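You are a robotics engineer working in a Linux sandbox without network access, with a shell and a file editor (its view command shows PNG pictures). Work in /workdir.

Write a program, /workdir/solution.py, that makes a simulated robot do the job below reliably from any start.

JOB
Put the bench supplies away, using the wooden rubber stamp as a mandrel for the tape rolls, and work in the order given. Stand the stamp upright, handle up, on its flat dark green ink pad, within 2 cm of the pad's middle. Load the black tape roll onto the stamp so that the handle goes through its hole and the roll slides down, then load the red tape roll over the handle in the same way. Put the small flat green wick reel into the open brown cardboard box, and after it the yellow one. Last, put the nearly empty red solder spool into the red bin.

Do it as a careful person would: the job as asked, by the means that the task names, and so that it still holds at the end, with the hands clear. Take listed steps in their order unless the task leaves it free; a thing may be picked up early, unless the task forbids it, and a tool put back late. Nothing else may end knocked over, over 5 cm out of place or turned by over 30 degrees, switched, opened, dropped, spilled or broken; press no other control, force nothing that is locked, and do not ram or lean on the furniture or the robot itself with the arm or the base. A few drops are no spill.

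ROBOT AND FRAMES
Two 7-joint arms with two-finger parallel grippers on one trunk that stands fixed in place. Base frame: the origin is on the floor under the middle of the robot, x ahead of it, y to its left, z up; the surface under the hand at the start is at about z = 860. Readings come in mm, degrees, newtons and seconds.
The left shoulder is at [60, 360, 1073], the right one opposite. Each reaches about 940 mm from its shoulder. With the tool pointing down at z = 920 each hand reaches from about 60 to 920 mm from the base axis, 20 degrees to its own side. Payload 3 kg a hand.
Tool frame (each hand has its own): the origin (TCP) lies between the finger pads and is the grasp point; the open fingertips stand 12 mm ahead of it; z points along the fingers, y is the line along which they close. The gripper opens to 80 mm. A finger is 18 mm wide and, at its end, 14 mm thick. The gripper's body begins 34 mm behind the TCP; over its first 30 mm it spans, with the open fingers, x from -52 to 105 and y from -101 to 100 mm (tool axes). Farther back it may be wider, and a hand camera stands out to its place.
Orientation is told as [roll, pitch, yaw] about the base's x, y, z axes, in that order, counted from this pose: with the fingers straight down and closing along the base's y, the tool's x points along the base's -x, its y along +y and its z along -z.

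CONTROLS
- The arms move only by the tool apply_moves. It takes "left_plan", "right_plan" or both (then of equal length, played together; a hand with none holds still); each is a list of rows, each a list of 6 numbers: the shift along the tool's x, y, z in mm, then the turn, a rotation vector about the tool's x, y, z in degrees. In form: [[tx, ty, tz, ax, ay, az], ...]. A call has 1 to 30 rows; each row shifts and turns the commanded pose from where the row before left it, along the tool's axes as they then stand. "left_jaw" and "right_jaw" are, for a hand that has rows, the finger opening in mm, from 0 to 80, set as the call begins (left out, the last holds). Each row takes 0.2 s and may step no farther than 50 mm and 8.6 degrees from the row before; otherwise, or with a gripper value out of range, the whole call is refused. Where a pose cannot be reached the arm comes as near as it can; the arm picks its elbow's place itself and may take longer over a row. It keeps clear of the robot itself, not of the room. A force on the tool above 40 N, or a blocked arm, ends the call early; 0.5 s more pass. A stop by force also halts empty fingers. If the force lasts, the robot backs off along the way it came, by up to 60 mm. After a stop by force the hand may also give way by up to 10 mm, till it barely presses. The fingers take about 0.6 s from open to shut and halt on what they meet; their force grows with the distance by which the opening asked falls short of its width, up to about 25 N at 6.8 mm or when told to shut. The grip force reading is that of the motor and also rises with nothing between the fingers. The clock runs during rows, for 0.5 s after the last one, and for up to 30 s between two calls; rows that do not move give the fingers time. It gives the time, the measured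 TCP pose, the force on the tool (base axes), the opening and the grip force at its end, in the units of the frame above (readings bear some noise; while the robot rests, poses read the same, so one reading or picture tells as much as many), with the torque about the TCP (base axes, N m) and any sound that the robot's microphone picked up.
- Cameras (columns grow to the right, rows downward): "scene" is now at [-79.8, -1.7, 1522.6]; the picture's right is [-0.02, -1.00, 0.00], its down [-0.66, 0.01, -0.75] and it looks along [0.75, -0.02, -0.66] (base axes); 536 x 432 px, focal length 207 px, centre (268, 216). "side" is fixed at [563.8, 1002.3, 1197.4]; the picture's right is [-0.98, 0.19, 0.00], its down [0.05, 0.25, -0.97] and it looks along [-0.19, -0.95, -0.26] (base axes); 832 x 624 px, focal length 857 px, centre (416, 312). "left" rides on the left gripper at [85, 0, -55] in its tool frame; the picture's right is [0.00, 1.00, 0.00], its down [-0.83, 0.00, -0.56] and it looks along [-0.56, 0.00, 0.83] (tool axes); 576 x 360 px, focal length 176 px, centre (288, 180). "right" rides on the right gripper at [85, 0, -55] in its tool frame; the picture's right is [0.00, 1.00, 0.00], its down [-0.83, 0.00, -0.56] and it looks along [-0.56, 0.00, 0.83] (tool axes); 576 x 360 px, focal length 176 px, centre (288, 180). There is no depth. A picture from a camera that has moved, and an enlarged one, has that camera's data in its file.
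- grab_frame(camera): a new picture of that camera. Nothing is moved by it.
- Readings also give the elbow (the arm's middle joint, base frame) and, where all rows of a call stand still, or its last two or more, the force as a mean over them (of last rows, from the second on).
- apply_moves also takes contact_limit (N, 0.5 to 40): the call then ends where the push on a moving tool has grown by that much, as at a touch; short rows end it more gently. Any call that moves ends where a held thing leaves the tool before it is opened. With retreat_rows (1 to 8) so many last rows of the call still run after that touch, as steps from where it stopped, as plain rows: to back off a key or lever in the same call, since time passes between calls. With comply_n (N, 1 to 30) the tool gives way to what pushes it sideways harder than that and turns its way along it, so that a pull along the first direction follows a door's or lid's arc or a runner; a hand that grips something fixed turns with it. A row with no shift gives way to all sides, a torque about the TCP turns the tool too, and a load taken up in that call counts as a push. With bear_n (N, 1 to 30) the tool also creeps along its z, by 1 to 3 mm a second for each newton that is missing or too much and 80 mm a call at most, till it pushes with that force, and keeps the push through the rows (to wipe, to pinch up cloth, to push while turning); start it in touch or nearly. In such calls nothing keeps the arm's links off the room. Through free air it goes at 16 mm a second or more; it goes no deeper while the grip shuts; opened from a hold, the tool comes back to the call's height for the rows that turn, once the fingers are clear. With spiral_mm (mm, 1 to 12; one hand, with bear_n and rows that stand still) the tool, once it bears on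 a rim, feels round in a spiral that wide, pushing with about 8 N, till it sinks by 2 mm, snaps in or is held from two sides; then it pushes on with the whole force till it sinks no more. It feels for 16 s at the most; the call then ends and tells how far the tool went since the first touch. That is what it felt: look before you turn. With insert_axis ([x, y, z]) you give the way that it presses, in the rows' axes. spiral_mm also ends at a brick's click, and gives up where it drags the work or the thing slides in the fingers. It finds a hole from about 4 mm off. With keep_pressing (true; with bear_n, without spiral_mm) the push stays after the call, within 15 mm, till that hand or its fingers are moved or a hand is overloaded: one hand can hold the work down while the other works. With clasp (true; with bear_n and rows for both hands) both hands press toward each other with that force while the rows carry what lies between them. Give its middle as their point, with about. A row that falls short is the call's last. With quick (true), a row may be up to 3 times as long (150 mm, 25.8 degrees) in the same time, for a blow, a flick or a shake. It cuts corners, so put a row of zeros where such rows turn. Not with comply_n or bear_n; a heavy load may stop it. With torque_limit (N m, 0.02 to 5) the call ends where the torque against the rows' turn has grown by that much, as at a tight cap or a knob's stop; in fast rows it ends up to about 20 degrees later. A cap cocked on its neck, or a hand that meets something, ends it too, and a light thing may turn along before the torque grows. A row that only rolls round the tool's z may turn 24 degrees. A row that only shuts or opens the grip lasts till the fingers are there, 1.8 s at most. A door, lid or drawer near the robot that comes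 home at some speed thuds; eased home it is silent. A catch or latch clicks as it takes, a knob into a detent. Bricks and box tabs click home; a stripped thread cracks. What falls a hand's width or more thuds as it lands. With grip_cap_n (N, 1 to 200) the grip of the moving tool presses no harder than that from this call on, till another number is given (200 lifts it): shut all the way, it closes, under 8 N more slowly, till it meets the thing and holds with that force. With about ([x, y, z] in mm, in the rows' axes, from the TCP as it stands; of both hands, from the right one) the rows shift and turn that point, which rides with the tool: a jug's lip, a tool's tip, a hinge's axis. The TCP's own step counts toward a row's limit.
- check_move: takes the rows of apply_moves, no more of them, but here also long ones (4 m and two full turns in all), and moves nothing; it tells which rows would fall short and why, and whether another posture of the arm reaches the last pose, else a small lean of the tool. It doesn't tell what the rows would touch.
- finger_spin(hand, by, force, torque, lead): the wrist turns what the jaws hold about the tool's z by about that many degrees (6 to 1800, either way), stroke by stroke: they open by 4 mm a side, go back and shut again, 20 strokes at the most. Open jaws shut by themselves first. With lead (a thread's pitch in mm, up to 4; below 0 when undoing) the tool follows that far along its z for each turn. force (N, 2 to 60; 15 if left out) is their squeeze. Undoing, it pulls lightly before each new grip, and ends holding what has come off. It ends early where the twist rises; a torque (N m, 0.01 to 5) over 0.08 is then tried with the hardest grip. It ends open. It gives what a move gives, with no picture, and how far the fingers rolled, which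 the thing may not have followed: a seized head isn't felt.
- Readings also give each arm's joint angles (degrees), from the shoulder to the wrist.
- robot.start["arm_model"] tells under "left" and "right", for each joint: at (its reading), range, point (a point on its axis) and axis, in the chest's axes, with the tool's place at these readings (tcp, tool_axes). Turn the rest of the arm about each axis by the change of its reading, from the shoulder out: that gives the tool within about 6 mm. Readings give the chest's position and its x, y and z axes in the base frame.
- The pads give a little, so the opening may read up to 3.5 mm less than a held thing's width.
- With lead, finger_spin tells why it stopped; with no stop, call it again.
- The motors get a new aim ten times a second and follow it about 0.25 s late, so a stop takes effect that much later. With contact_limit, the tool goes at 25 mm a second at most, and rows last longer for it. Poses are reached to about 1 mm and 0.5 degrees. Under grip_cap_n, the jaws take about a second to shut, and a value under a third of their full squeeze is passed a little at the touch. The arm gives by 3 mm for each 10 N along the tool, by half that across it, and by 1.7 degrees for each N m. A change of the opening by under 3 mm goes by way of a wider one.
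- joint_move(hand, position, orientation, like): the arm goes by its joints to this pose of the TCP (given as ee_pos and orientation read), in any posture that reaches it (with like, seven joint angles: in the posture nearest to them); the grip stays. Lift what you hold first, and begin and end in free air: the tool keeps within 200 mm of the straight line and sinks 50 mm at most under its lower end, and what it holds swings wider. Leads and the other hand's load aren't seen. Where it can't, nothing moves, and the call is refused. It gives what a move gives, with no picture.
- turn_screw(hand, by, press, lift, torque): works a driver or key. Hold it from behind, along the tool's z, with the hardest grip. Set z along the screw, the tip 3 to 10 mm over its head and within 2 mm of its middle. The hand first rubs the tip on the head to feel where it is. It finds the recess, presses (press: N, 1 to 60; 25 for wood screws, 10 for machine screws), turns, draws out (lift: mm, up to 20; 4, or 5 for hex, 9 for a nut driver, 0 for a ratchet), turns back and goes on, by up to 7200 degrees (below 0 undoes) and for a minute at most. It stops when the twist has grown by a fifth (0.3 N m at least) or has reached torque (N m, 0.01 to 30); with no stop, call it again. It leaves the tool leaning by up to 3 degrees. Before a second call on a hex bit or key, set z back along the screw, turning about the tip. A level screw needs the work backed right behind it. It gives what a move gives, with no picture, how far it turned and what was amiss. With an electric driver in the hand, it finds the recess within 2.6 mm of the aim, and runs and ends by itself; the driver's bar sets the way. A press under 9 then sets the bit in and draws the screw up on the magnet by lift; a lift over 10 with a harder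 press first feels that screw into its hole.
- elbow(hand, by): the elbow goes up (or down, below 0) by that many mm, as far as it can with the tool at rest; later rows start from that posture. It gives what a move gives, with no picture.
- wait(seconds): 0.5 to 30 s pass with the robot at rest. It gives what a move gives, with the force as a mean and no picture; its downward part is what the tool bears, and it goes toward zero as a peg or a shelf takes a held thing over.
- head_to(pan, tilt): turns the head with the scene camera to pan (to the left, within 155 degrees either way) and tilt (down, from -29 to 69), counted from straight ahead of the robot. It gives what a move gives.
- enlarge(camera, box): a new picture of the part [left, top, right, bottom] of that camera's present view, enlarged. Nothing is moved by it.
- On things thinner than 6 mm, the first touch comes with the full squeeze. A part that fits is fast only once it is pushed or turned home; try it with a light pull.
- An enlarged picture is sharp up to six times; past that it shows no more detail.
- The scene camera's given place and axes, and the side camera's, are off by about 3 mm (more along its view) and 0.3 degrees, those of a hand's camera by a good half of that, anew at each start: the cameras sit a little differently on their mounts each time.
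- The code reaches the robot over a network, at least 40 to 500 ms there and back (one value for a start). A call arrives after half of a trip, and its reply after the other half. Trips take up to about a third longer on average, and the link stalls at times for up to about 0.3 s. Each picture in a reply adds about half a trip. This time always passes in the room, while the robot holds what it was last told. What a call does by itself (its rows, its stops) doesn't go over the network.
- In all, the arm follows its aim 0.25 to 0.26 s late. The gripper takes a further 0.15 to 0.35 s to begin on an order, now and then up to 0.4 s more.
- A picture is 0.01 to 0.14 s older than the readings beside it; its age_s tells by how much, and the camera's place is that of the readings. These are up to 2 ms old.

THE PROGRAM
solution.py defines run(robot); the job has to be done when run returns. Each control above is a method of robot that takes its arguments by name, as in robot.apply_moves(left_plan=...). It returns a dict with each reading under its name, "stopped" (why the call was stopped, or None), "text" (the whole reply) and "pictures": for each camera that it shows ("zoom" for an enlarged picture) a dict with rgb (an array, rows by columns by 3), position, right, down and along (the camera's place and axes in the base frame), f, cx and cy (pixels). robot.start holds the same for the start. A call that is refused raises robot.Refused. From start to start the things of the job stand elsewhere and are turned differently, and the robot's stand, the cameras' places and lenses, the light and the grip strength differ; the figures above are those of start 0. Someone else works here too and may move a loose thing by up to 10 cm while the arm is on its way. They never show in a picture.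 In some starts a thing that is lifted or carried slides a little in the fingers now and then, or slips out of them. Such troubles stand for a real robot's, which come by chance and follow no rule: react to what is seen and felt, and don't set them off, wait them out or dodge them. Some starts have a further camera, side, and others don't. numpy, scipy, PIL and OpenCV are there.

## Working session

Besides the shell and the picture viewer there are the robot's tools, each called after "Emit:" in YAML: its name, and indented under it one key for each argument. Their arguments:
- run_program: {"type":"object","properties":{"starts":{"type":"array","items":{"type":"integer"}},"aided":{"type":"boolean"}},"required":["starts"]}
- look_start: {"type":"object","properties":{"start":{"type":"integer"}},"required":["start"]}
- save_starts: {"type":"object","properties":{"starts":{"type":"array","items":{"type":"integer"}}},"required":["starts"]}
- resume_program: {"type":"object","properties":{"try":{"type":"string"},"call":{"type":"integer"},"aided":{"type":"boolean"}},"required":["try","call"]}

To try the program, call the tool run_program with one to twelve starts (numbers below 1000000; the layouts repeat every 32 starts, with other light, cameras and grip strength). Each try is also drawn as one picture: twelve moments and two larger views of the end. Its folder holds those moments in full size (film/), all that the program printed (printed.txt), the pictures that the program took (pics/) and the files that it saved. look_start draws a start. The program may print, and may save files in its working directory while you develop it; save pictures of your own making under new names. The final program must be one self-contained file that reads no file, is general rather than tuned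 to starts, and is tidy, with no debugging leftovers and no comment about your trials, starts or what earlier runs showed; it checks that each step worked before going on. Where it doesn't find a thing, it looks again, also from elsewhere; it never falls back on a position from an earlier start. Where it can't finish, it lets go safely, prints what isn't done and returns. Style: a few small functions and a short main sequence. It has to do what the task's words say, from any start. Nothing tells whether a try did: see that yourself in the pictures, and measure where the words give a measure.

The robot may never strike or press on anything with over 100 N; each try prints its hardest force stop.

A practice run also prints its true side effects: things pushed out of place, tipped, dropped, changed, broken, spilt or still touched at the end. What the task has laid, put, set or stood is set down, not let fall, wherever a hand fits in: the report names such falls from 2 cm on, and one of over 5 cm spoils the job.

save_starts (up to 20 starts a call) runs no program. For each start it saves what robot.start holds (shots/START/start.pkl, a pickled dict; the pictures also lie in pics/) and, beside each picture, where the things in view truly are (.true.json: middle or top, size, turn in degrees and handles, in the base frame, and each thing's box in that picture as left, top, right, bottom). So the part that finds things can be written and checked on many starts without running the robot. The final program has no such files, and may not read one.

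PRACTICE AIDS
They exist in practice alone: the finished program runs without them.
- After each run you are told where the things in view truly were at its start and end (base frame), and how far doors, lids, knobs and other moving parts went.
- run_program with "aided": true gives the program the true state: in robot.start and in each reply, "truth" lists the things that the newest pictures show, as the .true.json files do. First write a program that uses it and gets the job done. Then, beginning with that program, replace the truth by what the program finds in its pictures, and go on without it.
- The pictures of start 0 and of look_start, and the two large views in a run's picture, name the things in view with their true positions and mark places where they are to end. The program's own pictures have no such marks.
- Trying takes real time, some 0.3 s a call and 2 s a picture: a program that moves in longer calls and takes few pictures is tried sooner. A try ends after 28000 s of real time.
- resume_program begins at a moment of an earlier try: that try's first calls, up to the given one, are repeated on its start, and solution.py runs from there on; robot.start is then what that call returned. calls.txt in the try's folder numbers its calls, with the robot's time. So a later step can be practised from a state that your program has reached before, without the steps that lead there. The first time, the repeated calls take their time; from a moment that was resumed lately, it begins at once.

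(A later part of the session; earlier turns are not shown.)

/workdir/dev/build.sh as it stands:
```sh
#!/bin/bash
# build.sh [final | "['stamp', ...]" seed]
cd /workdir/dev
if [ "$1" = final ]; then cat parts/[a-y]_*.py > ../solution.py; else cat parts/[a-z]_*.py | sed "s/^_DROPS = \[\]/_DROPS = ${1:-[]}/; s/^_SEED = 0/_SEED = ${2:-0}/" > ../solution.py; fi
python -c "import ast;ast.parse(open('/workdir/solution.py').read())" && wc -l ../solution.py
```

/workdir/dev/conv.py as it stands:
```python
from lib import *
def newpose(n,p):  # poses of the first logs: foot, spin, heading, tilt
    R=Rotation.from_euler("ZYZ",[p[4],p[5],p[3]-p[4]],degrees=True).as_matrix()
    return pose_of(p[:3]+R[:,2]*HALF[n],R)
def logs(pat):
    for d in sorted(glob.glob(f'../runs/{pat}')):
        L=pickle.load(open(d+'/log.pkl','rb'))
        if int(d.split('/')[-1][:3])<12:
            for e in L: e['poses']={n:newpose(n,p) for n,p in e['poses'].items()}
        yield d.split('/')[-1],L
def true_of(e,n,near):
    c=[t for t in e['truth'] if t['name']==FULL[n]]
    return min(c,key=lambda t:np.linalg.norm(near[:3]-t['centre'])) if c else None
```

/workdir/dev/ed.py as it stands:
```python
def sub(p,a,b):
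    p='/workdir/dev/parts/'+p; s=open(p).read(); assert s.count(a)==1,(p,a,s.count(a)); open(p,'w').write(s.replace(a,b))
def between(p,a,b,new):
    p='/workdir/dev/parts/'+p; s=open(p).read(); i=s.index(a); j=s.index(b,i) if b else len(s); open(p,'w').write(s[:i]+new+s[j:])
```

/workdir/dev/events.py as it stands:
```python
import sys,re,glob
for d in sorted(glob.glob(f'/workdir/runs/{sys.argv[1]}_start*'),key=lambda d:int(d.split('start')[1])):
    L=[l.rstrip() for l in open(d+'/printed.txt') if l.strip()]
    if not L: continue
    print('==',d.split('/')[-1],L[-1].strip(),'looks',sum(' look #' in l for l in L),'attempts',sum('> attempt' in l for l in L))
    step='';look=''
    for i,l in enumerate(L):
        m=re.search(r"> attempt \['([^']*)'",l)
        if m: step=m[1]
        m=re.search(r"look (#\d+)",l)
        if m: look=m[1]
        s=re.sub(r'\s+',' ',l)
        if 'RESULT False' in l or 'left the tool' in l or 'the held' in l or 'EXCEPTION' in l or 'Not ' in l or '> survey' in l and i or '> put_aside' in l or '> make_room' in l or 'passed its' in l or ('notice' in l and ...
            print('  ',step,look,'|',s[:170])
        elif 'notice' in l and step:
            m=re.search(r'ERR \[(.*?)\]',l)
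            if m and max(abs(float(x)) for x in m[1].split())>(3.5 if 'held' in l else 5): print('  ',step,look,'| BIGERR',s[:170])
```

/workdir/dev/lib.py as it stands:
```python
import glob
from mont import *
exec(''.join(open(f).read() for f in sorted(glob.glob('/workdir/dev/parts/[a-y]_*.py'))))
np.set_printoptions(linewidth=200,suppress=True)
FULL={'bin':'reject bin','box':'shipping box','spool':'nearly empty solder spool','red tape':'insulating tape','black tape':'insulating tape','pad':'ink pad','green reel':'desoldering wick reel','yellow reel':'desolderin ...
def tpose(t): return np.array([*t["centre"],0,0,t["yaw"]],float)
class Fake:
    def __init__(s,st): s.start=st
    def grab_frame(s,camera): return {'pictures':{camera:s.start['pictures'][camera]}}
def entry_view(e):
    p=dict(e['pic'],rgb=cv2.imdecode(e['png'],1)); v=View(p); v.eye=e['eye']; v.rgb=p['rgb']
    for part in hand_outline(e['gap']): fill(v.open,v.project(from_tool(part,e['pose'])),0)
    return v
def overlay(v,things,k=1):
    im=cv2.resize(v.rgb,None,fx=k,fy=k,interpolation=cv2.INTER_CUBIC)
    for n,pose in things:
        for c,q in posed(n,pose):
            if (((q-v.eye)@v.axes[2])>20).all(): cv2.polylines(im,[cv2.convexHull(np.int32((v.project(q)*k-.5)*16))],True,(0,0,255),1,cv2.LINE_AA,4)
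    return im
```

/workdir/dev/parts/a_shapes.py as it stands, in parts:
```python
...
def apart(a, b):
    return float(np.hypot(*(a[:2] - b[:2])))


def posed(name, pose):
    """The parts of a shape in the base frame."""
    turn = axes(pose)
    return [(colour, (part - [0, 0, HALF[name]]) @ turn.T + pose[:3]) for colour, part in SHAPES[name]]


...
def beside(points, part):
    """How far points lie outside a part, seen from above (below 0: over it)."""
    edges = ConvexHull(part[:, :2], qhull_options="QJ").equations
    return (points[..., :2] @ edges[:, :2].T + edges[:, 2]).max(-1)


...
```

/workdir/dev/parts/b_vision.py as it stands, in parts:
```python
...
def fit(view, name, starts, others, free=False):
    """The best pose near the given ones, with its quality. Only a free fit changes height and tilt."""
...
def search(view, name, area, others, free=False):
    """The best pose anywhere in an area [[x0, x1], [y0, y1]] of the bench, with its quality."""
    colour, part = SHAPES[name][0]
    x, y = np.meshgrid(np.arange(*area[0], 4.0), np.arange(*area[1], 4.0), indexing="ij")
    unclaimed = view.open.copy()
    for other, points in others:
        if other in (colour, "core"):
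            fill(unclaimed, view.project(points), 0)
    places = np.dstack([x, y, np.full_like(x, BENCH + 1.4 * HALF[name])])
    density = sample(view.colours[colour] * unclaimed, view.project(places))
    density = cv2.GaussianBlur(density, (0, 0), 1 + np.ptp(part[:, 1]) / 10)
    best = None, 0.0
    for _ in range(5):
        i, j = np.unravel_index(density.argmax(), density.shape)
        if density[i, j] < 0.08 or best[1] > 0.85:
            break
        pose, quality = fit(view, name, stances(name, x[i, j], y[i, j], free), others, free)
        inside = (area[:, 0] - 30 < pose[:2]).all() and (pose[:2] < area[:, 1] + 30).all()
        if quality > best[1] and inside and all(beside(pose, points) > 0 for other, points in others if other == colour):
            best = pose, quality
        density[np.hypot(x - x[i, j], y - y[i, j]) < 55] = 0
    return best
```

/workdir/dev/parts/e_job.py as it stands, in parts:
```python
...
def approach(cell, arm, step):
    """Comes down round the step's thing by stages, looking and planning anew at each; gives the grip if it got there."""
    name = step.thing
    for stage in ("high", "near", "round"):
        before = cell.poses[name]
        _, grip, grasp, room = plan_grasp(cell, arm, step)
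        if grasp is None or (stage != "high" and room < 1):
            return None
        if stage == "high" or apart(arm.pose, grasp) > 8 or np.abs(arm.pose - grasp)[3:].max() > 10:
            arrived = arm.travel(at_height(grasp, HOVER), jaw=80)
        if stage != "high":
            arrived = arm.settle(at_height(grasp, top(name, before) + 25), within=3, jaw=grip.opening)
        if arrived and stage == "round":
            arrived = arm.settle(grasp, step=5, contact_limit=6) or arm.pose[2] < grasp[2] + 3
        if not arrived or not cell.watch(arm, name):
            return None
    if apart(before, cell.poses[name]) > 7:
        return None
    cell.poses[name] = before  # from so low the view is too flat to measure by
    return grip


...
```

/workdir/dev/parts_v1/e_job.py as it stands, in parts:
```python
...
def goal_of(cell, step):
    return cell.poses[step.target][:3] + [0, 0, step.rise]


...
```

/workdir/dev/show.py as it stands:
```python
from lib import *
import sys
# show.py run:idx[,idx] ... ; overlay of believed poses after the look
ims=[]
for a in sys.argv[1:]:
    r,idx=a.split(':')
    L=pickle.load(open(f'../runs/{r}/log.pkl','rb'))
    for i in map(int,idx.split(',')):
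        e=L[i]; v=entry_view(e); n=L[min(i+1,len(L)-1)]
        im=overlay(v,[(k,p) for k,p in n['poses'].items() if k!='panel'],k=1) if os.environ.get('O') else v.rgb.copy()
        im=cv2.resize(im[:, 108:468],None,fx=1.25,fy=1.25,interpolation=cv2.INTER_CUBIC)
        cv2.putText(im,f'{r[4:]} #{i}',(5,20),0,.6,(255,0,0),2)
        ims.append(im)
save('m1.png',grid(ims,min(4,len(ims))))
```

Emit:
run_program:
  starts: [12,13,15,16,17,18]
  aided: true

```text
start 12: the program ran to its end; ended at 264 s after 147 calls; force stops 0; side effects: none; picture: runs/017_start12/film.png
truly, at the start (base frame, mm): rubber stamp middle [403.0, -125.0, 890.0], turned 90.0 degrees; ink pad middle [635.0, 75.0, 865.0], turned 21.0 degrees; insulating tape middle [434.0, 297.0, 869.0], turned 63.0 degrees; insulating tape middle [433.0, 175.0, 869.0], turned -74.0 degrees; desoldering wick reel middle [503.0, 48.0, 864.0], turned -55.0 degrees; shipping box middle [634.0, -184.0, 880.0], turned -154.0 degrees; desoldering wick reel middle [411.0, 42.0, 864.0], turned -121.0 degrees; nearly empty solder spool middle [473.0, -158.0, 881.0], turned -65.0 degrees; reject bin middle [490.0, -405.0, 877.0], turned -173.0 degrees; belt switch middle [725.0, -345.0, 924.0], turned to 50.0 degrees (shut 0.0, open 100.0); hold-down bar middle [758.0, 191.0, 944.0], slid to -0.1 (shut 0.0, open 14.0); stopper switch middle [725.0, -400.0, 924.0], turned to 0.0 degrees (shut 0.0, open 90.0); clamp switch middle [725.0, -455.0, 924.0], turned to 0.0 degrees (shut 0.0, open 90.0); solar panel middle [822.0, 193.0, 918.0], turned -90.0 degrees; soldering pallet middle [822.0, 193.0, 914.0], turned -90.0 degrees; reset button middle [725.0, -510.0, 917.0], slid to -0.0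 (shut 0.0, open 4.0)
truly, at the end (base frame, mm): rubber stamp middle [635.0, 75.0, 900.0], turned 98.0 degrees; ink pad middle [635.0, 75.0, 865.0], turned 21.0 degrees; insulating tape middle [633.0, 75.0, 893.0], turned 63.0 degrees; insulating tape middle [636.0, 76.0, 912.0], turned -75.0 degrees; desoldering wick reel middle [634.0, -184.0, 868.0], turned -90.0 degrees; shipping box middle [634.0, -184.0, 880.0], turned -154.0 degrees; desoldering wick reel middle [636.0, -185.0, 877.0], turned -142.0 degrees; nearly empty solder spool middle [489.0, -405.0, 885.0], turned -89.0 degrees; reject bin middle [490.0, -405.0, 877.0], turned -173.0 degrees; clamp switch middle [725.0, -455.0, 924.0], turned to 0.0 degrees (shut 0.0, open 90.0); reset button middle [725.0, -510.0, 917.0], slid to -0.0 (shut 0.0, open 4.0); stopper switch middle [725.0, -400.0, 924.0], turned to 0.0 degrees (shut 0.0, open 90.0); main switch middle [725.0, -565.0, 923.0], turned to 90.0 degrees (shut 0.0, open 90.0); emergency stop button middle [725.0, -630.0, 939.0], slid to 0.0 (shut 0.0, open 8.0); belt switch middle [725.0, -345.0, 924.0], turned to 50.0 degrees (shut 0.0, open 100.0)
truly, parts that move: belt switch turns from 0 (shut) to 100 (open) degrees: 50 at the start, 50 to 50 on the way, 50 at the end; hold-down bar slides from 0 (shut) to 14 (open) mm: -0.1 at the start, -0.1 to -0.1 on the way, -0.1 at the end; stopper switch turns from 0 (shut) to 90 (open) degrees: 0 at the start, 0 to 0 on the way, 0 at the end; clamp switch turns from 0 (shut) to 90 (open) degrees: 0 at the start, 0 to 0 on the way, 0 at the end; reset button slides from 0 (shut) to 4 (open) mm: -0 at the start, -0 to -0 on the way, -0 at the end; main switch turns from 0 (shut) to 90 (open)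 degrees: 90 at the start, 90 to 90 on the way, 90 at the end; emergency stop button slides from 0 (shut) to 8 (open) mm: 0 at the start, 0 to 0 on the way, 0 at the end; dross drawer slides from 0 (shut) to 42 (open) mm: 0 at the start, 0 to 0 on the way, 0 at the end

start 13: the program ran to its end; ended at 227 s after 162 calls; force stops 0; side effects: none; picture: runs/017_start13/film.png
truly, at the start (base frame, mm): rubber stamp middle [479.0, 210.0, 890.0], turned -91.0 degrees; ink pad middle [695.0, 72.0, 865.0], turned -112.0 degrees; insulating tape middle [605.0, 161.0, 869.0], turned 161.0 degrees; insulating tape middle [694.0, -20.0, 869.0], turned 175.0 degrees; desoldering wick reel middle [558.0, -78.0, 864.0], turned 43.0 degrees; shipping box middle [515.0, -223.0, 880.0], turned -22.0 degrees; desoldering wick reel middle [467.0, 13.0, 864.0], turned -75.0 degrees; nearly empty solder spool middle [596.0, -357.0, 881.0], turned -80.0 degrees; reject bin middle [549.0, -466.0, 877.0], turned -95.0 degrees; hold-down bar middle [808.0, 141.0, 944.0], slid to -0.1 (shut 0.0, open 14.0); belt switch middle [775.0, -395.0, 924.0], turned to 50.0 degrees (shut 0.0, open 100.0); solar panel middle [872.0, 143.0, 918.0], turned -90.0 degrees; soldering pallet middle [872.0, 143.0, 914.0], turned -90.0 degrees; stopper switch middle [775.0, -450.0, 924.0], turned to 0.0 degrees (shut 0.0, open 90.0); clamp switch middle [775.0, -505.0, 924.0], turned to 0.0 degrees (shut 0.0, open 90.0)
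truly, at the end (base frame, mm): rubber stamp middle [694.0, 71.0, 900.0], turned -99.0 degrees; ink pad middle [695.0, 72.0, 865.0], turned -112.0 degrees; insulating tape middle [694.0, 74.0, 893.0], turned 160.0 degrees; insulating tape middle [693.0, 70.0, 912.0], turned 90.0 degrees; desoldering wick reel middle [513.0, -225.0, 868.0], turned 62.0 degrees; shipping box middle [515.0, -223.0, 880.0], turned -22.0 degrees; desoldering wick reel middle [515.0, -222.0, 877.0], turned -77.0 degrees; nearly empty solder spool middle [549.0, -465.0, 885.0], turned -108.0 degrees; reject bin middle [549.0, -466.0, 877.0], turned -95.0 degrees; clamp switch middle [775.0, -505.0, 924.0], turned to 0.0 degrees (shut 0.0, open 90.0); stopper switch middle [775.0, -450.0, 924.0], turned to 0.0 degrees (shut 0.0, open 90.0); belt switch middle [775.0, -395.0, 924.0], turned to 50.0 degrees (shut 0.0, open 100.0); reset button middle [775.0, -560.0, 917.0], slid to -0.0 (shut 0.0, open 4.0); main switch middle [775.0, -615.0, 923.0], turned to 90.0 degrees (shut 0.0, open 90.0)
truly, parts that move: hold-down bar slides from 0 (shut) to 14 (open) mm: -0.1 at the start, -0.1 to -0.1 on the way, -0.1 at the end; belt switch turns from 0 (shut) to 100 (open) degrees: 50 at the start, 50 to 50 on the way, 50 at the end; stopper switch turns from 0 (shut) to 90 (open) degrees: 0 at the start, 0 to 0 on the way, 0 at the end; clamp switch turns from 0 (shut) to 90 (open) degrees: 0 at the start, 0 to 0 on the way, 0 at the end; reset button slides from 0 (shut) to 4 (open) mm: -0 at the start, -0 to -0 on the way, -0 at the end; main switch turns from 0 (shut) to 90 (open) degrees: 90 at the start, 90 to 90 on the way, 90 at the end; spares cupboard door turns from 0 (shut) to 110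 (open) degrees: 0 at the start, 0 to 0 on the way, 0 at the end; dross drawer slides from 0 (shut) to 42 (open) mm: 0 at the start, 0 to 0 on the way, 0 at the end

start 15: the program ran to its end; ended at 223 s after 137 calls; force stops 0; side effects: none; picture: runs/017_start15/film.png
truly, at the start (base frame, mm): rubber stamp middle [696.0, -58.0, 890.0], turned 138.0 degrees; ink pad middle [667.0, 315.0, 865.0], turned -115.0 degrees; insulating tape middle [640.0, 412.0, 869.0], turned 164.0 degrees; insulating tape middle [566.0, 219.0, 869.0], turned 125.0 degrees; desoldering wick reel middle [625.0, 84.0, 864.0], turned 78.0 degrees; shipping box middle [584.0, -198.0, 880.0], turned -174.0 degrees; desoldering wick reel middle [576.0, -101.0, 864.0], turned -32.0 degrees; nearly empty solder spool middle [707.0, -337.0, 881.0], turned -86.0 degrees; reject bin middle [633.0, -553.0, 877.0], turned -119.0 degrees; hold-down bar middle [858.0, 191.0, 944.0], slid to -0.1 (shut 0.0, open 14.0); solar panel middle [922.0, 193.0, 918.0], turned -90.0 degrees; soldering pallet middle [922.0, 193.0, 914.0], turned -90.0 degrees; belt switch middle [825.0, -345.0, 924.0], turned to 50.0 degrees (shut 0.0, open 100.0)
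truly, at the end (base frame, mm): rubber stamp middle [667.0, 315.0, 900.0], turned 139.0 degrees; ink pad middle [667.0, 315.0, 865.0], turned -115.0 degrees; insulating tape middle [666.0, 315.0, 893.0], turned 140.0 degrees; insulating tape middle [668.0, 315.0, 912.0], turned 125.0 degrees; desoldering wick reel middle [583.0, -198.0, 868.0], turned 149.0 degrees; shipping box middle [584.0, -198.0, 880.0], turned -174.0 degrees; desoldering wick reel middle [586.0, -197.0, 877.0], turned -45.0 degrees; nearly empty solder spool middle [632.0, -555.0, 885.0], turned -171.0 degrees; reject bin middle [633.0, -553.0, 877.0], turned -119.0 degrees
truly, parts that move: hold-down bar slides from 0 (shut) to 14 (open) mm: -0.1 at the start, -0.1 to -0.1 on the way, -0.1 at the end; belt switch turns from 0 (shut) to 100 (open) degrees: 50 at the start, 50 to 50 on the way, 50 at the end; stopper switch turns from 0 (shut) to 90 (open) degrees: 0 at the start, 0 to 0 on the way, 0 at the end; clamp switch turns from 0 (shut) to 90 (open) degrees: 0 at the start, 0 to 0 on the way, 0 at the end; reset button slides from 0 (shut) to 4 (open) mm: -0 at the start, -0 to -0 on the way, -0 at the end; main switch turns from 0 (shut) to 90 (open) degrees: 90 at the start, 90 to 90 on the way, 90 at the end; dross drawer slides from 0 (shut) to 42 (open) mm: 0 at the start, 0 to 0 on the way, 0 at the end; rear brass brush turns from 0 (shut) to 360 (open) degrees: 0 at the start, 0 to 0 on the way, 0 at the end

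start 16: the program ran to its end; ended at 239 s after 151 calls; force stops 0; side effects: none; picture: runs/017_start16/film.png
truly, at the start (base frame, mm): rubber stamp middle [504.0, -177.0, 890.0], turned -128.0 degrees; ink pad middle [595.0, 299.0, 865.0], turned 77.0 degrees; insulating tape middle [747.0, 306.0, 869.0], turned 174.0 degrees; insulating tape middle [709.0, 45.0, 869.0], turned -138.0 degrees; desoldering wick reel middle [585.0, 22.0, 864.0], turned 158.0 degrees; shipping box middle [750.0, -248.0, 880.0], turned -82.0 degrees; desoldering wick reel middle [623.0, 148.0, 864.0], turned -103.0 degrees; nearly empty solder spool middle [549.0, -261.0, 881.0], turned 17.0 degrees; reject bin middle [624.0, -579.0, 877.0], turned -22.0 degrees; hold-down bar middle [858.0, 191.0, 944.0], slid to -0.1 (shut 0.0, open 14.0); belt switch middle [825.0, -345.0, 924.0], turned to 50.0 degrees (shut 0.0, open 100.0); stopper switch middle [825.0, -400.0, 924.0], turned to 0.0 degrees (shut 0.0, open 90.0); clamp switch middle [825.0, -455.0, 924.0], turned to 0.0 degrees (shut 0.0, open 90.0); stopper rod middle [871.0, 256.0, 917.0], slid to -0.0 (shut 0.0, open 28.0); reset button middle [825.0, -510.0, 917.0], slid to -0.0 (shut 0.0, open 4.0); solar panel middle [922.0, 193.0, 918.0], turned -90.0 degrees
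truly, at the end (base frame, mm): rubber stamp middle [595.0, 300.0, 900.0], turned -128.0 degrees; ink pad middle [595.0, 299.0, 865.0], turned 77.0 degrees; insulating tape middle [596.0, 300.0, 893.0], turned -168.0 degrees; insulating tape middle [593.0, 299.0, 912.0], turned -140.0 degrees; desoldering wick reel middle [748.0, -248.0, 868.0], turned 139.0 degrees; shipping box middle [750.0, -248.0, 880.0], turned -82.0 degrees; desoldering wick reel middle [752.0, -247.0, 877.0], turned -107.0 degrees; nearly empty solder spool middle [624.0, -579.0, 885.0], turned 76.0 degrees; reject bin middle [624.0, -579.0, 877.0], turned -23.0 degrees
truly, parts that move: hold-down bar slides from 0 (shut) to 14 (open) mm: -0.1 at the start, -0.1 to -0.1 on the way, -0.1 at the end; belt switch turns from 0 (shut) to 100 (open) degrees: 50 at the start, 50 to 50 on the way, 50 at the end; stopper switch turns from 0 (shut) to 90 (open) degrees: 0 at the start, 0 to 0 on the way, 0 at the end; clamp switch turns from 0 (shut) to 90 (open) degrees: 0 at the start, 0 to 0 on the way, 0 at the end; stopper rod slides from 0 (shut) to 28 (open) mm: -0 at the start, -0 to -0 on the way, -0 at the end; reset button slides from 0 (shut) to 4 (open) mm: -0 at the start, -0 to -0 on the way, -0 at the end; main switch turns from 0 (shut) to 90 (open) degrees: 90 at the start, 90 to 90 on the way, 90 at the end; front brass brush turns from 0 (shut) to 360 (open) degrees: 0 at the start, 0 to 0 on the way, 0 at the end

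start 17: the program ran to its end; ended at 292 s after 146 calls; force stops 0; side effects: none; picture: runs/017_start17/film.png
truly, at the start (base frame, mm): rubber stamp middle [507.0, 235.0, 890.0], turned -84.0 degrees; ink pad middle [642.0, 200.0, 865.0], turned 173.0 degrees; insulating tape middle [703.0, 420.0, 869.0], turned -107.0 degrees; insulating tape middle [547.0, -7.0, 869.0], turned 79.0 degrees; desoldering wick reel middle [742.0, -136.0, 864.0], turned -6.0 degrees; shipping box middle [750.0, -303.0, 880.0], turned 104.0 degrees; desoldering wick reel middle [573.0, -155.0, 864.0], turned 5.0 degrees; nearly empty solder spool middle [646.0, -25.0, 881.0], turned 26.0 degrees; reject bin middle [690.0, -472.0, 877.0], turned 139.0 degrees; belt switch middle [825.0, -395.0, 924.0], turned to 50.0 degrees (shut 0.0, open 100.0); stopper switch middle [825.0, -450.0, 924.0], turned to 0.0 degrees (shut 0.0, open 90.0)
truly, at the end (base frame, mm): rubber stamp middle [642.0, 201.0, 900.0], turned -83.0 degrees; ink pad middle [642.0, 200.0, 865.0], turned 173.0 degrees; insulating tape middle [640.0, 200.0, 893.0], turned -107.0 degrees; insulating tape middle [645.0, 200.0, 912.0], turned 74.0 degrees; desoldering wick reel middle [748.0, -302.0, 868.0], turned 9.0 degrees; shipping box middle [750.0, -303.0, 880.0], turned 104.0 degrees; desoldering wick reel middle [752.0, -302.0, 877.0], turned -16.0 degrees; nearly empty solder spool middle [691.0, -472.0, 885.0], turned 50.0 degrees; reject bin middle [690.0, -472.0, 877.0], turned 139.0 degrees
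truly, parts that move: belt switch turns from 0 (shut) to 100 (open) degrees: 50 at the start, 50 to 50 on the way, 50 at the end; stopper switch turns from 0 (shut) to 90 (open) degrees: 0 at the start, 0 to 0 on the way, 0 at the end; clamp switch turns from 0 (shut) to 90 (open) degrees: 0 at the start, 0 to 0 on the way, 0 at the end; reset button slides from 0 (shut) to 4 (open) mm: -0 at the start, -0 to -0 on the way, -0 at the end; hold-down bar slides from 0 (shut) to 14 (open) mm: -0.1 at the start, -0.1 to -0.1 on the way, -0.1 at the end; spares cupboard door turns from 0 (shut) to 110 (open) degrees: 0 at the start, 0 to 0 on the way, 0 at the end; dross drawer slides from 0 (shut) to 42 (open) mm: 0 at the start, 0 to 0 on the way, 0 at the end; test button slides from 0 (shut) to 4 (open) mm: -0 at the start, -0 to -0 on the way, -0 at the end

start 18: the program ran to its end; ended at 250 s after 150 calls; force stops 0; side effects: none; picture: runs/017_start18/film.png
truly, at the start (base frame, mm): rubber stamp middle [511.0, 336.0, 890.0], turned 125.0 degrees; ink pad middle [686.0, 211.0, 865.0], turned -2.0 degrees; insulating tape middle [644.0, 313.0, 869.0], turned 109.0 degrees; insulating tape middle [494.0, 77.0, 869.0], turned 144.0 degrees; desoldering wick reel middle [693.0, -45.0, 864.0], turned -157.0 degrees; shipping box middle [626.0, 102.0, 880.0], turned 92.0 degrees; desoldering wick reel middle [472.0, -12.0, 864.0], turned -141.0 degrees; nearly empty solder spool middle [546.0, -121.0, 881.0], turned -94.0 degrees; reject bin middle [593.0, -321.0, 877.0], turned -142.0 degrees; belt switch middle [775.0, -295.0, 924.0], turned to 50.0 degrees (shut 0.0, open 100.0); stopper switch middle [775.0, -350.0, 924.0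], turned to 0.0 degrees (shut 0.0, open 90.0); clamp switch middle [775.0, -405.0, 924.0], turned to 0.0 degrees (shut 0.0, open 90.0); hold-down bar middle [808.0, 241.0, 944.0], slid to -0.1 (shut 0.0, open 14.0); reset button middle [775.0, -460.0, 917.0], slid to -0.0 (shut 0.0, open 4.0)
truly, at the end (base frame, mm): rubber stamp middle [686.0, 211.0, 900.0], turned 127.0 degrees; ink pad middle [686.0, 211.0, 865.0], turned -2.0 degrees; insulating tape middle [684.0, 210.0, 893.0], turned 144.0 degrees; insulating tape middle [689.0, 212.0, 912.0], turned 144.0 degrees; desoldering wick reel middle [625.0, 100.0, 868.0], turned -99.0 degrees; shipping box middle [626.0, 102.0, 880.0], turned 92.0 degrees; desoldering wick reel middle [627.0, 103.0, 877.0], turned -100.0 degrees; nearly empty solder spool middle [595.0, -322.0, 885.0], turned -115.0 degrees; reject bin middle [593.0, -321.0, 877.0], turned -142.0 degrees; main switch middle [775.0, -515.0, 923.0], turned to 90.0 degrees (shut 0.0, open 90.0); emergency stop button middle [775.0, -580.0, 939.0], slid to 0.0 (shut 0.0, open 8.0); reset button middle [775.0, -460.0, 917.0], slid to -0.0 (shut 0.0, open 4.0); clamp switch middle [775.0, -405.0, 924.0], turned to 0.0 degrees (shut 0.0, open 90.0); stopper switch middle [775.0, -350.0, 924.0], turned to 0.0 degrees (shut 0.0, open 90.0)
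truly, parts that move: belt switch turns from 0 (shut) to 100 (open) degrees: 50 at the start, 50 to 50 on the way, 50 at the end; stopper switch turns from 0 (shut) to 90 (open) degrees: 0 at the start, 0 to 0 on the way, 0 at the end; clamp switch turns from 0 (shut) to 90 (open) degrees: 0 at the start, 0 to 0 on the way, 0 at the end; hold-down bar slides from 0 (shut) to 14 (open) mm: -0.1 at the start, -0.1 to -0.1 on the way, -0.1 at the end; reset button slides from 0 (shut) to 4 (open) mm: -0 at the start, -0 to -0 on the way, -0 at the end; main switch turns from 0 (shut) to 90 (open) degrees: 90 at the start, 90 to 90 on the way, 90 at the end; emergency stop button slides from 0 (shut) to 8 (open) mm: 0 at the start, 0 to 0 on the way, 0 at the end; dross drawer slides from 0 (shut) to 42 (open) mm: 0 at the start, 0 to 0 on the way, 0 at the end
```

```bash
cd /workdir/dev; python events.py 017
```

```text
== 017_start12 264.3  END cpu 43 looks 41 attempts 6
== 017_start13 226.8  END cpu 46 looks 46 attempts 6
   green reel #29 |  143.4 stays box RESULT False q 0.88
   green reel #32 | BIGERR  149.2 notice (aside) box ERR [2.1 5.9 0. ] tilt 0/0
== 017_start15 222.5  END cpu 40 looks 40 attempts 6
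== 017_start16 238.6  END cpu 54 looks 50 attempts 6
   black tape #15 |  79.1 stays stamp RESULT False q 0.00
   black tape #17 |  83.1 stays stamp RESULT False q 0.00
   black tape #19 |  86.5 stays stamp RESULT False q 0.00
   black tape #21 |  90.0 stays stamp RESULT False q 0.00
== 017_start17 291.6  END cpu 49 looks 44 attempts 7
   red tape #17 |  114.4 move l [548.7 -7.7 962.5 0. 0. -2. ] err [-0.6 -0.8 0.8 -0.1 -0.2 -0.1] gap 0.0 F [-0.1, 0.2, 0.2] {'step': 15} STOP stopped in row 6 (left hand): the held thing l
   red tape #17 |  114.4 deliver RESULT False ['red tape']
   red tape #17 |  114.4 > put_aside []
   red tape #17 |  114.4 lose NOTE red tape
   red tape #17 |  116.3 > survey ['red tape']
   red tape #24 | BIGERR  157.7 notice (aside) stamp ERR [ 6.4 -1.1 0.5] tilt 0/0
== 017_start18 250.2  END cpu 46 looks 41 attempts 6
   black tape #13 | BIGERR  73.5 notice (aside) pad ERR [-0.9 -5.7 0.2] tilt 0/0
```

```bash
cd /workdir/dev; O=1 python show.py 017_start16:14,15 017_start13:28,29,32 017_start17:24 017_start18:13; grep -v "plan_grasp" ../runs/017_start13/printed.txt | grep -v '^$' | cut -c1-170 | grep -A32 'look #27'
```

```text
 134.5      look #27 right mount [-2.9 -1.1  2.5] n=3 call 91
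 134.5      notice green reel True q 0.81 [558.3 -77.8 864.5   0.    0.    0. ] ERR [0.3 0.2 0.5] tilt 0/0
 136.9      move r [558.4 -77.4 874.1  -0.1  -0.2  22.5] err [-0.2 -0.4  0.1  0.   0.   0. ] gap 44.1 F [0.8, 0.0, 0.0] {'jaw': 0, 'grip_cap_n': 200} 
 136.9    pick RESULT True ['green reel']
 136.9    > deliver ['green reel']
 139.2      move r [558.2 -77.8 950.   -0.1  -0.2  22.5] err [-0.1 -0.1  1.6  0.   0.   0. ] gap 44.1 F [0.9, 0.2, -0.4] {'step': 15} 
 140.5      move r [ 550.2 -189.6  950.     0.    -0.2   41.8] err [-2.4 -0.4 -1.7 -0.2  0.1 -0. ] gap 44.1 F [1.6, 0.2, 0.2] {'step': 30} 
 141.3      move r [ 550.2 -189.6  950.     0.    -0.2   41.8] err [ 2.   0.7  0.6  0.2 -0.2 -0. ] gap 44.1 F [0.9, -0.2, -0.4] {'step': 30} 
 141.3      look #28 right mount [-2.9 -1.1  2.5] n=3 call 96
 141.3      notice_held green reel True q 0.85 off [-1.6 -0.  10.7] pitch -0.1 ERR [ 1.4  1.2 -1.1] tilt 0/0
 141.3      notice box True q 0.97 [ 514.6 -222.8  880.     0.    -0.   -22. ] ERR [-0.4  0.2  0. ] tilt 0/0
 143.4      move r [ 513.5 -223.9  950.6    0.    -0.1   41.8] err [-0.1 -0.  -0.5 -0.2 -0.   0. ] gap 44.1 F [-0.2, -0.3, -1.0] {'step': 30} 
 143.4      look #29 right mount [-2.9 -1.1  2.5] n=3 call 98
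 143.4      notice_held green reel True q 0.89 off [-1.2  0.   9.8] pitch -0.4 ERR [ 1.3  0.9 -0.7] tilt 0/0
 143.4      notice (aside) box ERR [2.  4.6 0. ] tilt 0/0
 143.4      stays box RESULT False q 0.88
 145.4      move r [ 553.1 -185.6  950.     0.    -0.4   42.2] err [ 0.6 -1.  -0.6  0.2  0.   0.4] gap 44.1 F [0.0, -0.6, 0.2] {'step': 30} 
 145.4      look #30 right mount [-2.9 -1.1  2.5] n=3 call 100
 145.4      notice_held green reel True q 0.86 off [-1.8 -0.  10.3] pitch 0.1 ERR [ 2.   1.7 -0.9] tilt 1/0
 145.4      notice box True q 0.98 [ 514.7 -222.8  880.     0.     0.   -22.6] ERR [-0.3  0.2  0. ] tilt 0/0
 145.4      look #31 right mount [-2.9 -1.1  2.5] n=3 call 101
 145.4      notice_held green reel True q 0.86 off [-2.2 -0.  10.7] pitch 0.5 ERR [ 2.4  2.  -1.3] tilt 1/0
 145.4      notice box True q 0.98 [ 514.8 -222.8  880.     0.     0.   -22.5] ERR [-0.2  0.2  0. ] tilt 0/0
 148.2      move r [ 513.2 -224.2  949.4    0.     0.5   41.8] err [-3.   1.2 -0.4  0.  -0.  -0.3] gap 44.1 F [0.0, 0.3, 0.8] {'step': 30} 
 149.2      move r [ 513.2 -224.2  949.4    0.     0.5   41.8] err [ 0.6  1.2  1.4  0.  -0.   0.3] gap 44.1 F [0.1, -0.2, 0.8] {'step': 30} 
 149.2      look #32 right mount [-2.9 -1.1  2.5] n=3 call 104
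 149.2      notice_held green reel True q 0.87 off [-1.2  0.  10.4] pitch -0.4 ERR [ 1.6  0.8 -0.6] tilt 1/1
 149.2      notice (aside) box ERR [2.1 5.9 0. ] tilt 0/0
 149.2      stays box RESULT True q 0.89
 149.2      > set_down []
 150.6        move r [ 513.8 -223.7  950.8    0.    -0.4   42.1] err [ 1.3 -1.   0.1  0.   0.2 -0.1] gap 44.1 F [-0.6, 0.0, -0.3] {} 
 151.4        move r [ 513.8 -223.7  950.8    0.    -0.4   42.1] err [ 1.2 -0.9  0.1  0.   0.2 -0. ] gap 44.1 F [0.7, 0.3, -0.8] {} 
 152.2        move r [ 513.8 -223.7  950.8    0.    -0.4   42.1] err [-0.5  0.7 -0.4  0.  -0.5  0. ] gap 44.1 F [-0.3, -0.4, -0.5] {} 
```

View /workdir/dev/m1.png

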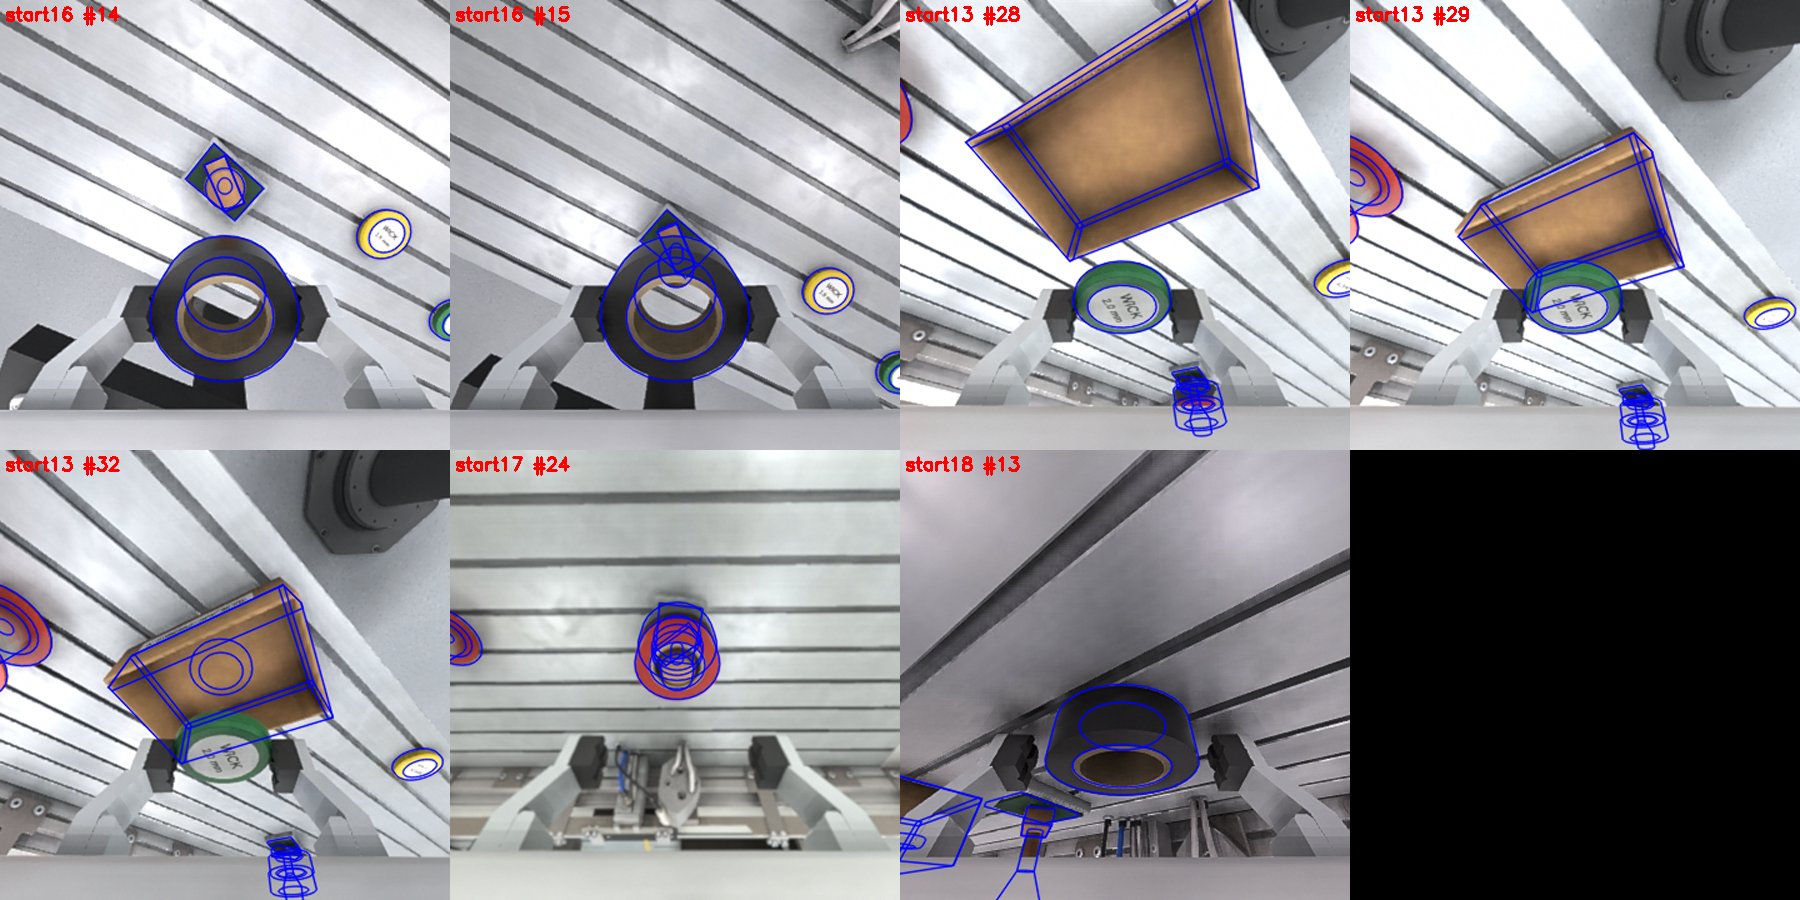

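```bash
cd /workdir/dev; cat > t_check.py <<'E'
from conv import *
import collections
R=collections.defaultdict(list)
for pat in ('014_*','017_*'):
  for run,L in logs(pat):
    seen=set()
    for i,e in enumerate(L):
        for n,tg in e['support'].items():
            if n in seen: continue
            seen.add(n); v=entry_view(e); row=[]
            for k in (n,tg):
                p,q=fit(v,k,[e['poses'][k]],[x for m,z in e['poses'].items() if m!=k for x in posed(m,z)])
                t=true_of(e,k,p); row+=[q,apart(p,np.array(t['centre'])) if t else -1]
            R[n].append(row)
for n,a in R.items(): print(n); print(np.array(a).T.round(2))
L=dict(logs('017_start16'))['017_start16']
for i in (15,17,19):
    e=L[i]; P=dict(e['poses']); P['black tape']=L[i+1]['poses']['black tape']
    p,q=fit(entry_view(e),'pad',[P['pad']],[x for m,z in P.items() if m!='pad' for x in posed(m,z)]); print(q,(p-P['pad']).round(1))
E
python t_check.py
```

```text
stamp
[[0.96 0.95 0.95 0.94 0.95 0.95 0.93 0.96]
 [0.68 1.91 0.48 0.87 0.29 1.03 0.19 0.33]
 [0.83 0.79 0.8  0.67 0.78 0.7  0.71 0.79]
 [0.95 1.57 1.5  1.37 1.53 1.74 0.92 1.16]]
black tape
[[0.91 0.92 0.89 0.92 0.89 0.88 0.91 0.92]
 [0.94 0.27 0.63 0.49 0.92 2.03 0.37 0.37]
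 [0.9  0.91 0.91 0.91 0.93 0.91 0.91 0.92]
 [0.42 0.65 0.8  1.41 0.66 1.38 0.12 0.75]]
red tape
[[0.86 0.88 0.88 0.89 0.89 0.9  0.88 0.88]
 [0.17 0.7  0.7  1.32 0.28 0.29 0.02 0.09]
 [0.99 0.99 0.98 0.99 0.98 0.96 0.96 0.98]
 [0.26 1.15 0.97 2.56 3.54 5.   6.53 1.36]]
green reel
[[0.76 0.75 0.73 0.75 0.79 0.76 0.76 0.77]
 [0.1  0.32 0.14 0.24 1.35 1.16 0.28 0.46]
 [0.91 0.93 0.92 0.91 0.95 0.91 0.95 0.94]
 [1.64 0.78 1.21 0.95 1.26 1.85 0.69 0.49]]
yellow reel
[[0.81 0.79 0.77 0.76 0.81 0.83 0.82 0.84]
 [0.78 0.6  0.63 0.15 1.31 1.08 0.26 0.57]
 [0.91 0.93 0.91 0.9  0.95 0.92 0.94 0.95]
 [1.87 0.85 1.35 1.51 1.39 1.59 0.52 0.99]]
spool
[[0.95 0.94 0.94 0.95 0.96 0.96 0.95 0.95]
 [0.3  0.35 1.29 0.33 0.76 1.07 0.44 1.08]
 [0.91 0.86 0.87 0.89 0.89 0.88 0.92 0.86]
 [0.35 2.15 1.55 1.96 1.94 2.99 0.68 2.8 ]]
0.0 [-1.1 -0.9  0.   0.   0.  -1.3]
0.0 [-1.1 -0.3  0.   0.   0.  -1.4]
0.0 [-0.7  0.   0.   0.   0.  -1.3]
```

```bash
cd /workdir/dev; awk 'length>120{print FILENAME": "FNR": "length}' parts/[a-y]*.py; ./build.sh final; python -m pyflakes ../solution.py 2>&1 | head; python -m pycodestyle --max-line-length=120 ../solution.py 2>&1 | head; for r in ../runs/0{13,14}_*; do echo $r; grep -h "forced drop" $r/printed.txt | cut -c1-80; done; python events.py 014
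```

```text
parts/b_vision.py: 171: 121
parts/e_job.py: 110: 121
943 ../solution.py
python3.13: No module named pyflakes
python3.13: No module named pycodestyle
../runs/013_start13
../runs/013_start14
../runs/014_start11
../runs/014_start14
== 014_start11 209.3  END cpu 36 looks 38 attempts 6
== 014_start14 265.8  END cpu 39 looks 43 attempts 6
   spool #38 | BIGERR  237.0 notice (aside) bin ERR [ 1.6 -5.2 0.5] tilt 0/0
```

```bash
cd /workdir/dev; python - <<'E'
from ed import *
sub('b_vision.py','''        if quality > best[1] and inside and all(beside(pose, points) > 0 for other, points in others if other == colour):
''','''        distinct = all(beside(pose, points) > 0 for other, points in others if other == colour)
        if quality > best[1] and inside and distinct:
''')
sub('e_job.py','''    return cell''' if False else '''    """Comes down round the step's thing by stages, looking and planning anew at each; gives the grip if it got there."""''','''    """Comes down round the step's thing in stages, looking and planning anew at each; gives the grip if it did."""''')
E
awk 'length>120{print FILENAME": "FNR": "length}' parts/[a-y]*.py; ./build.sh "['stamp','green reel','yellow reel','spool']" 1
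```

```text
1056 ../solution.py
```

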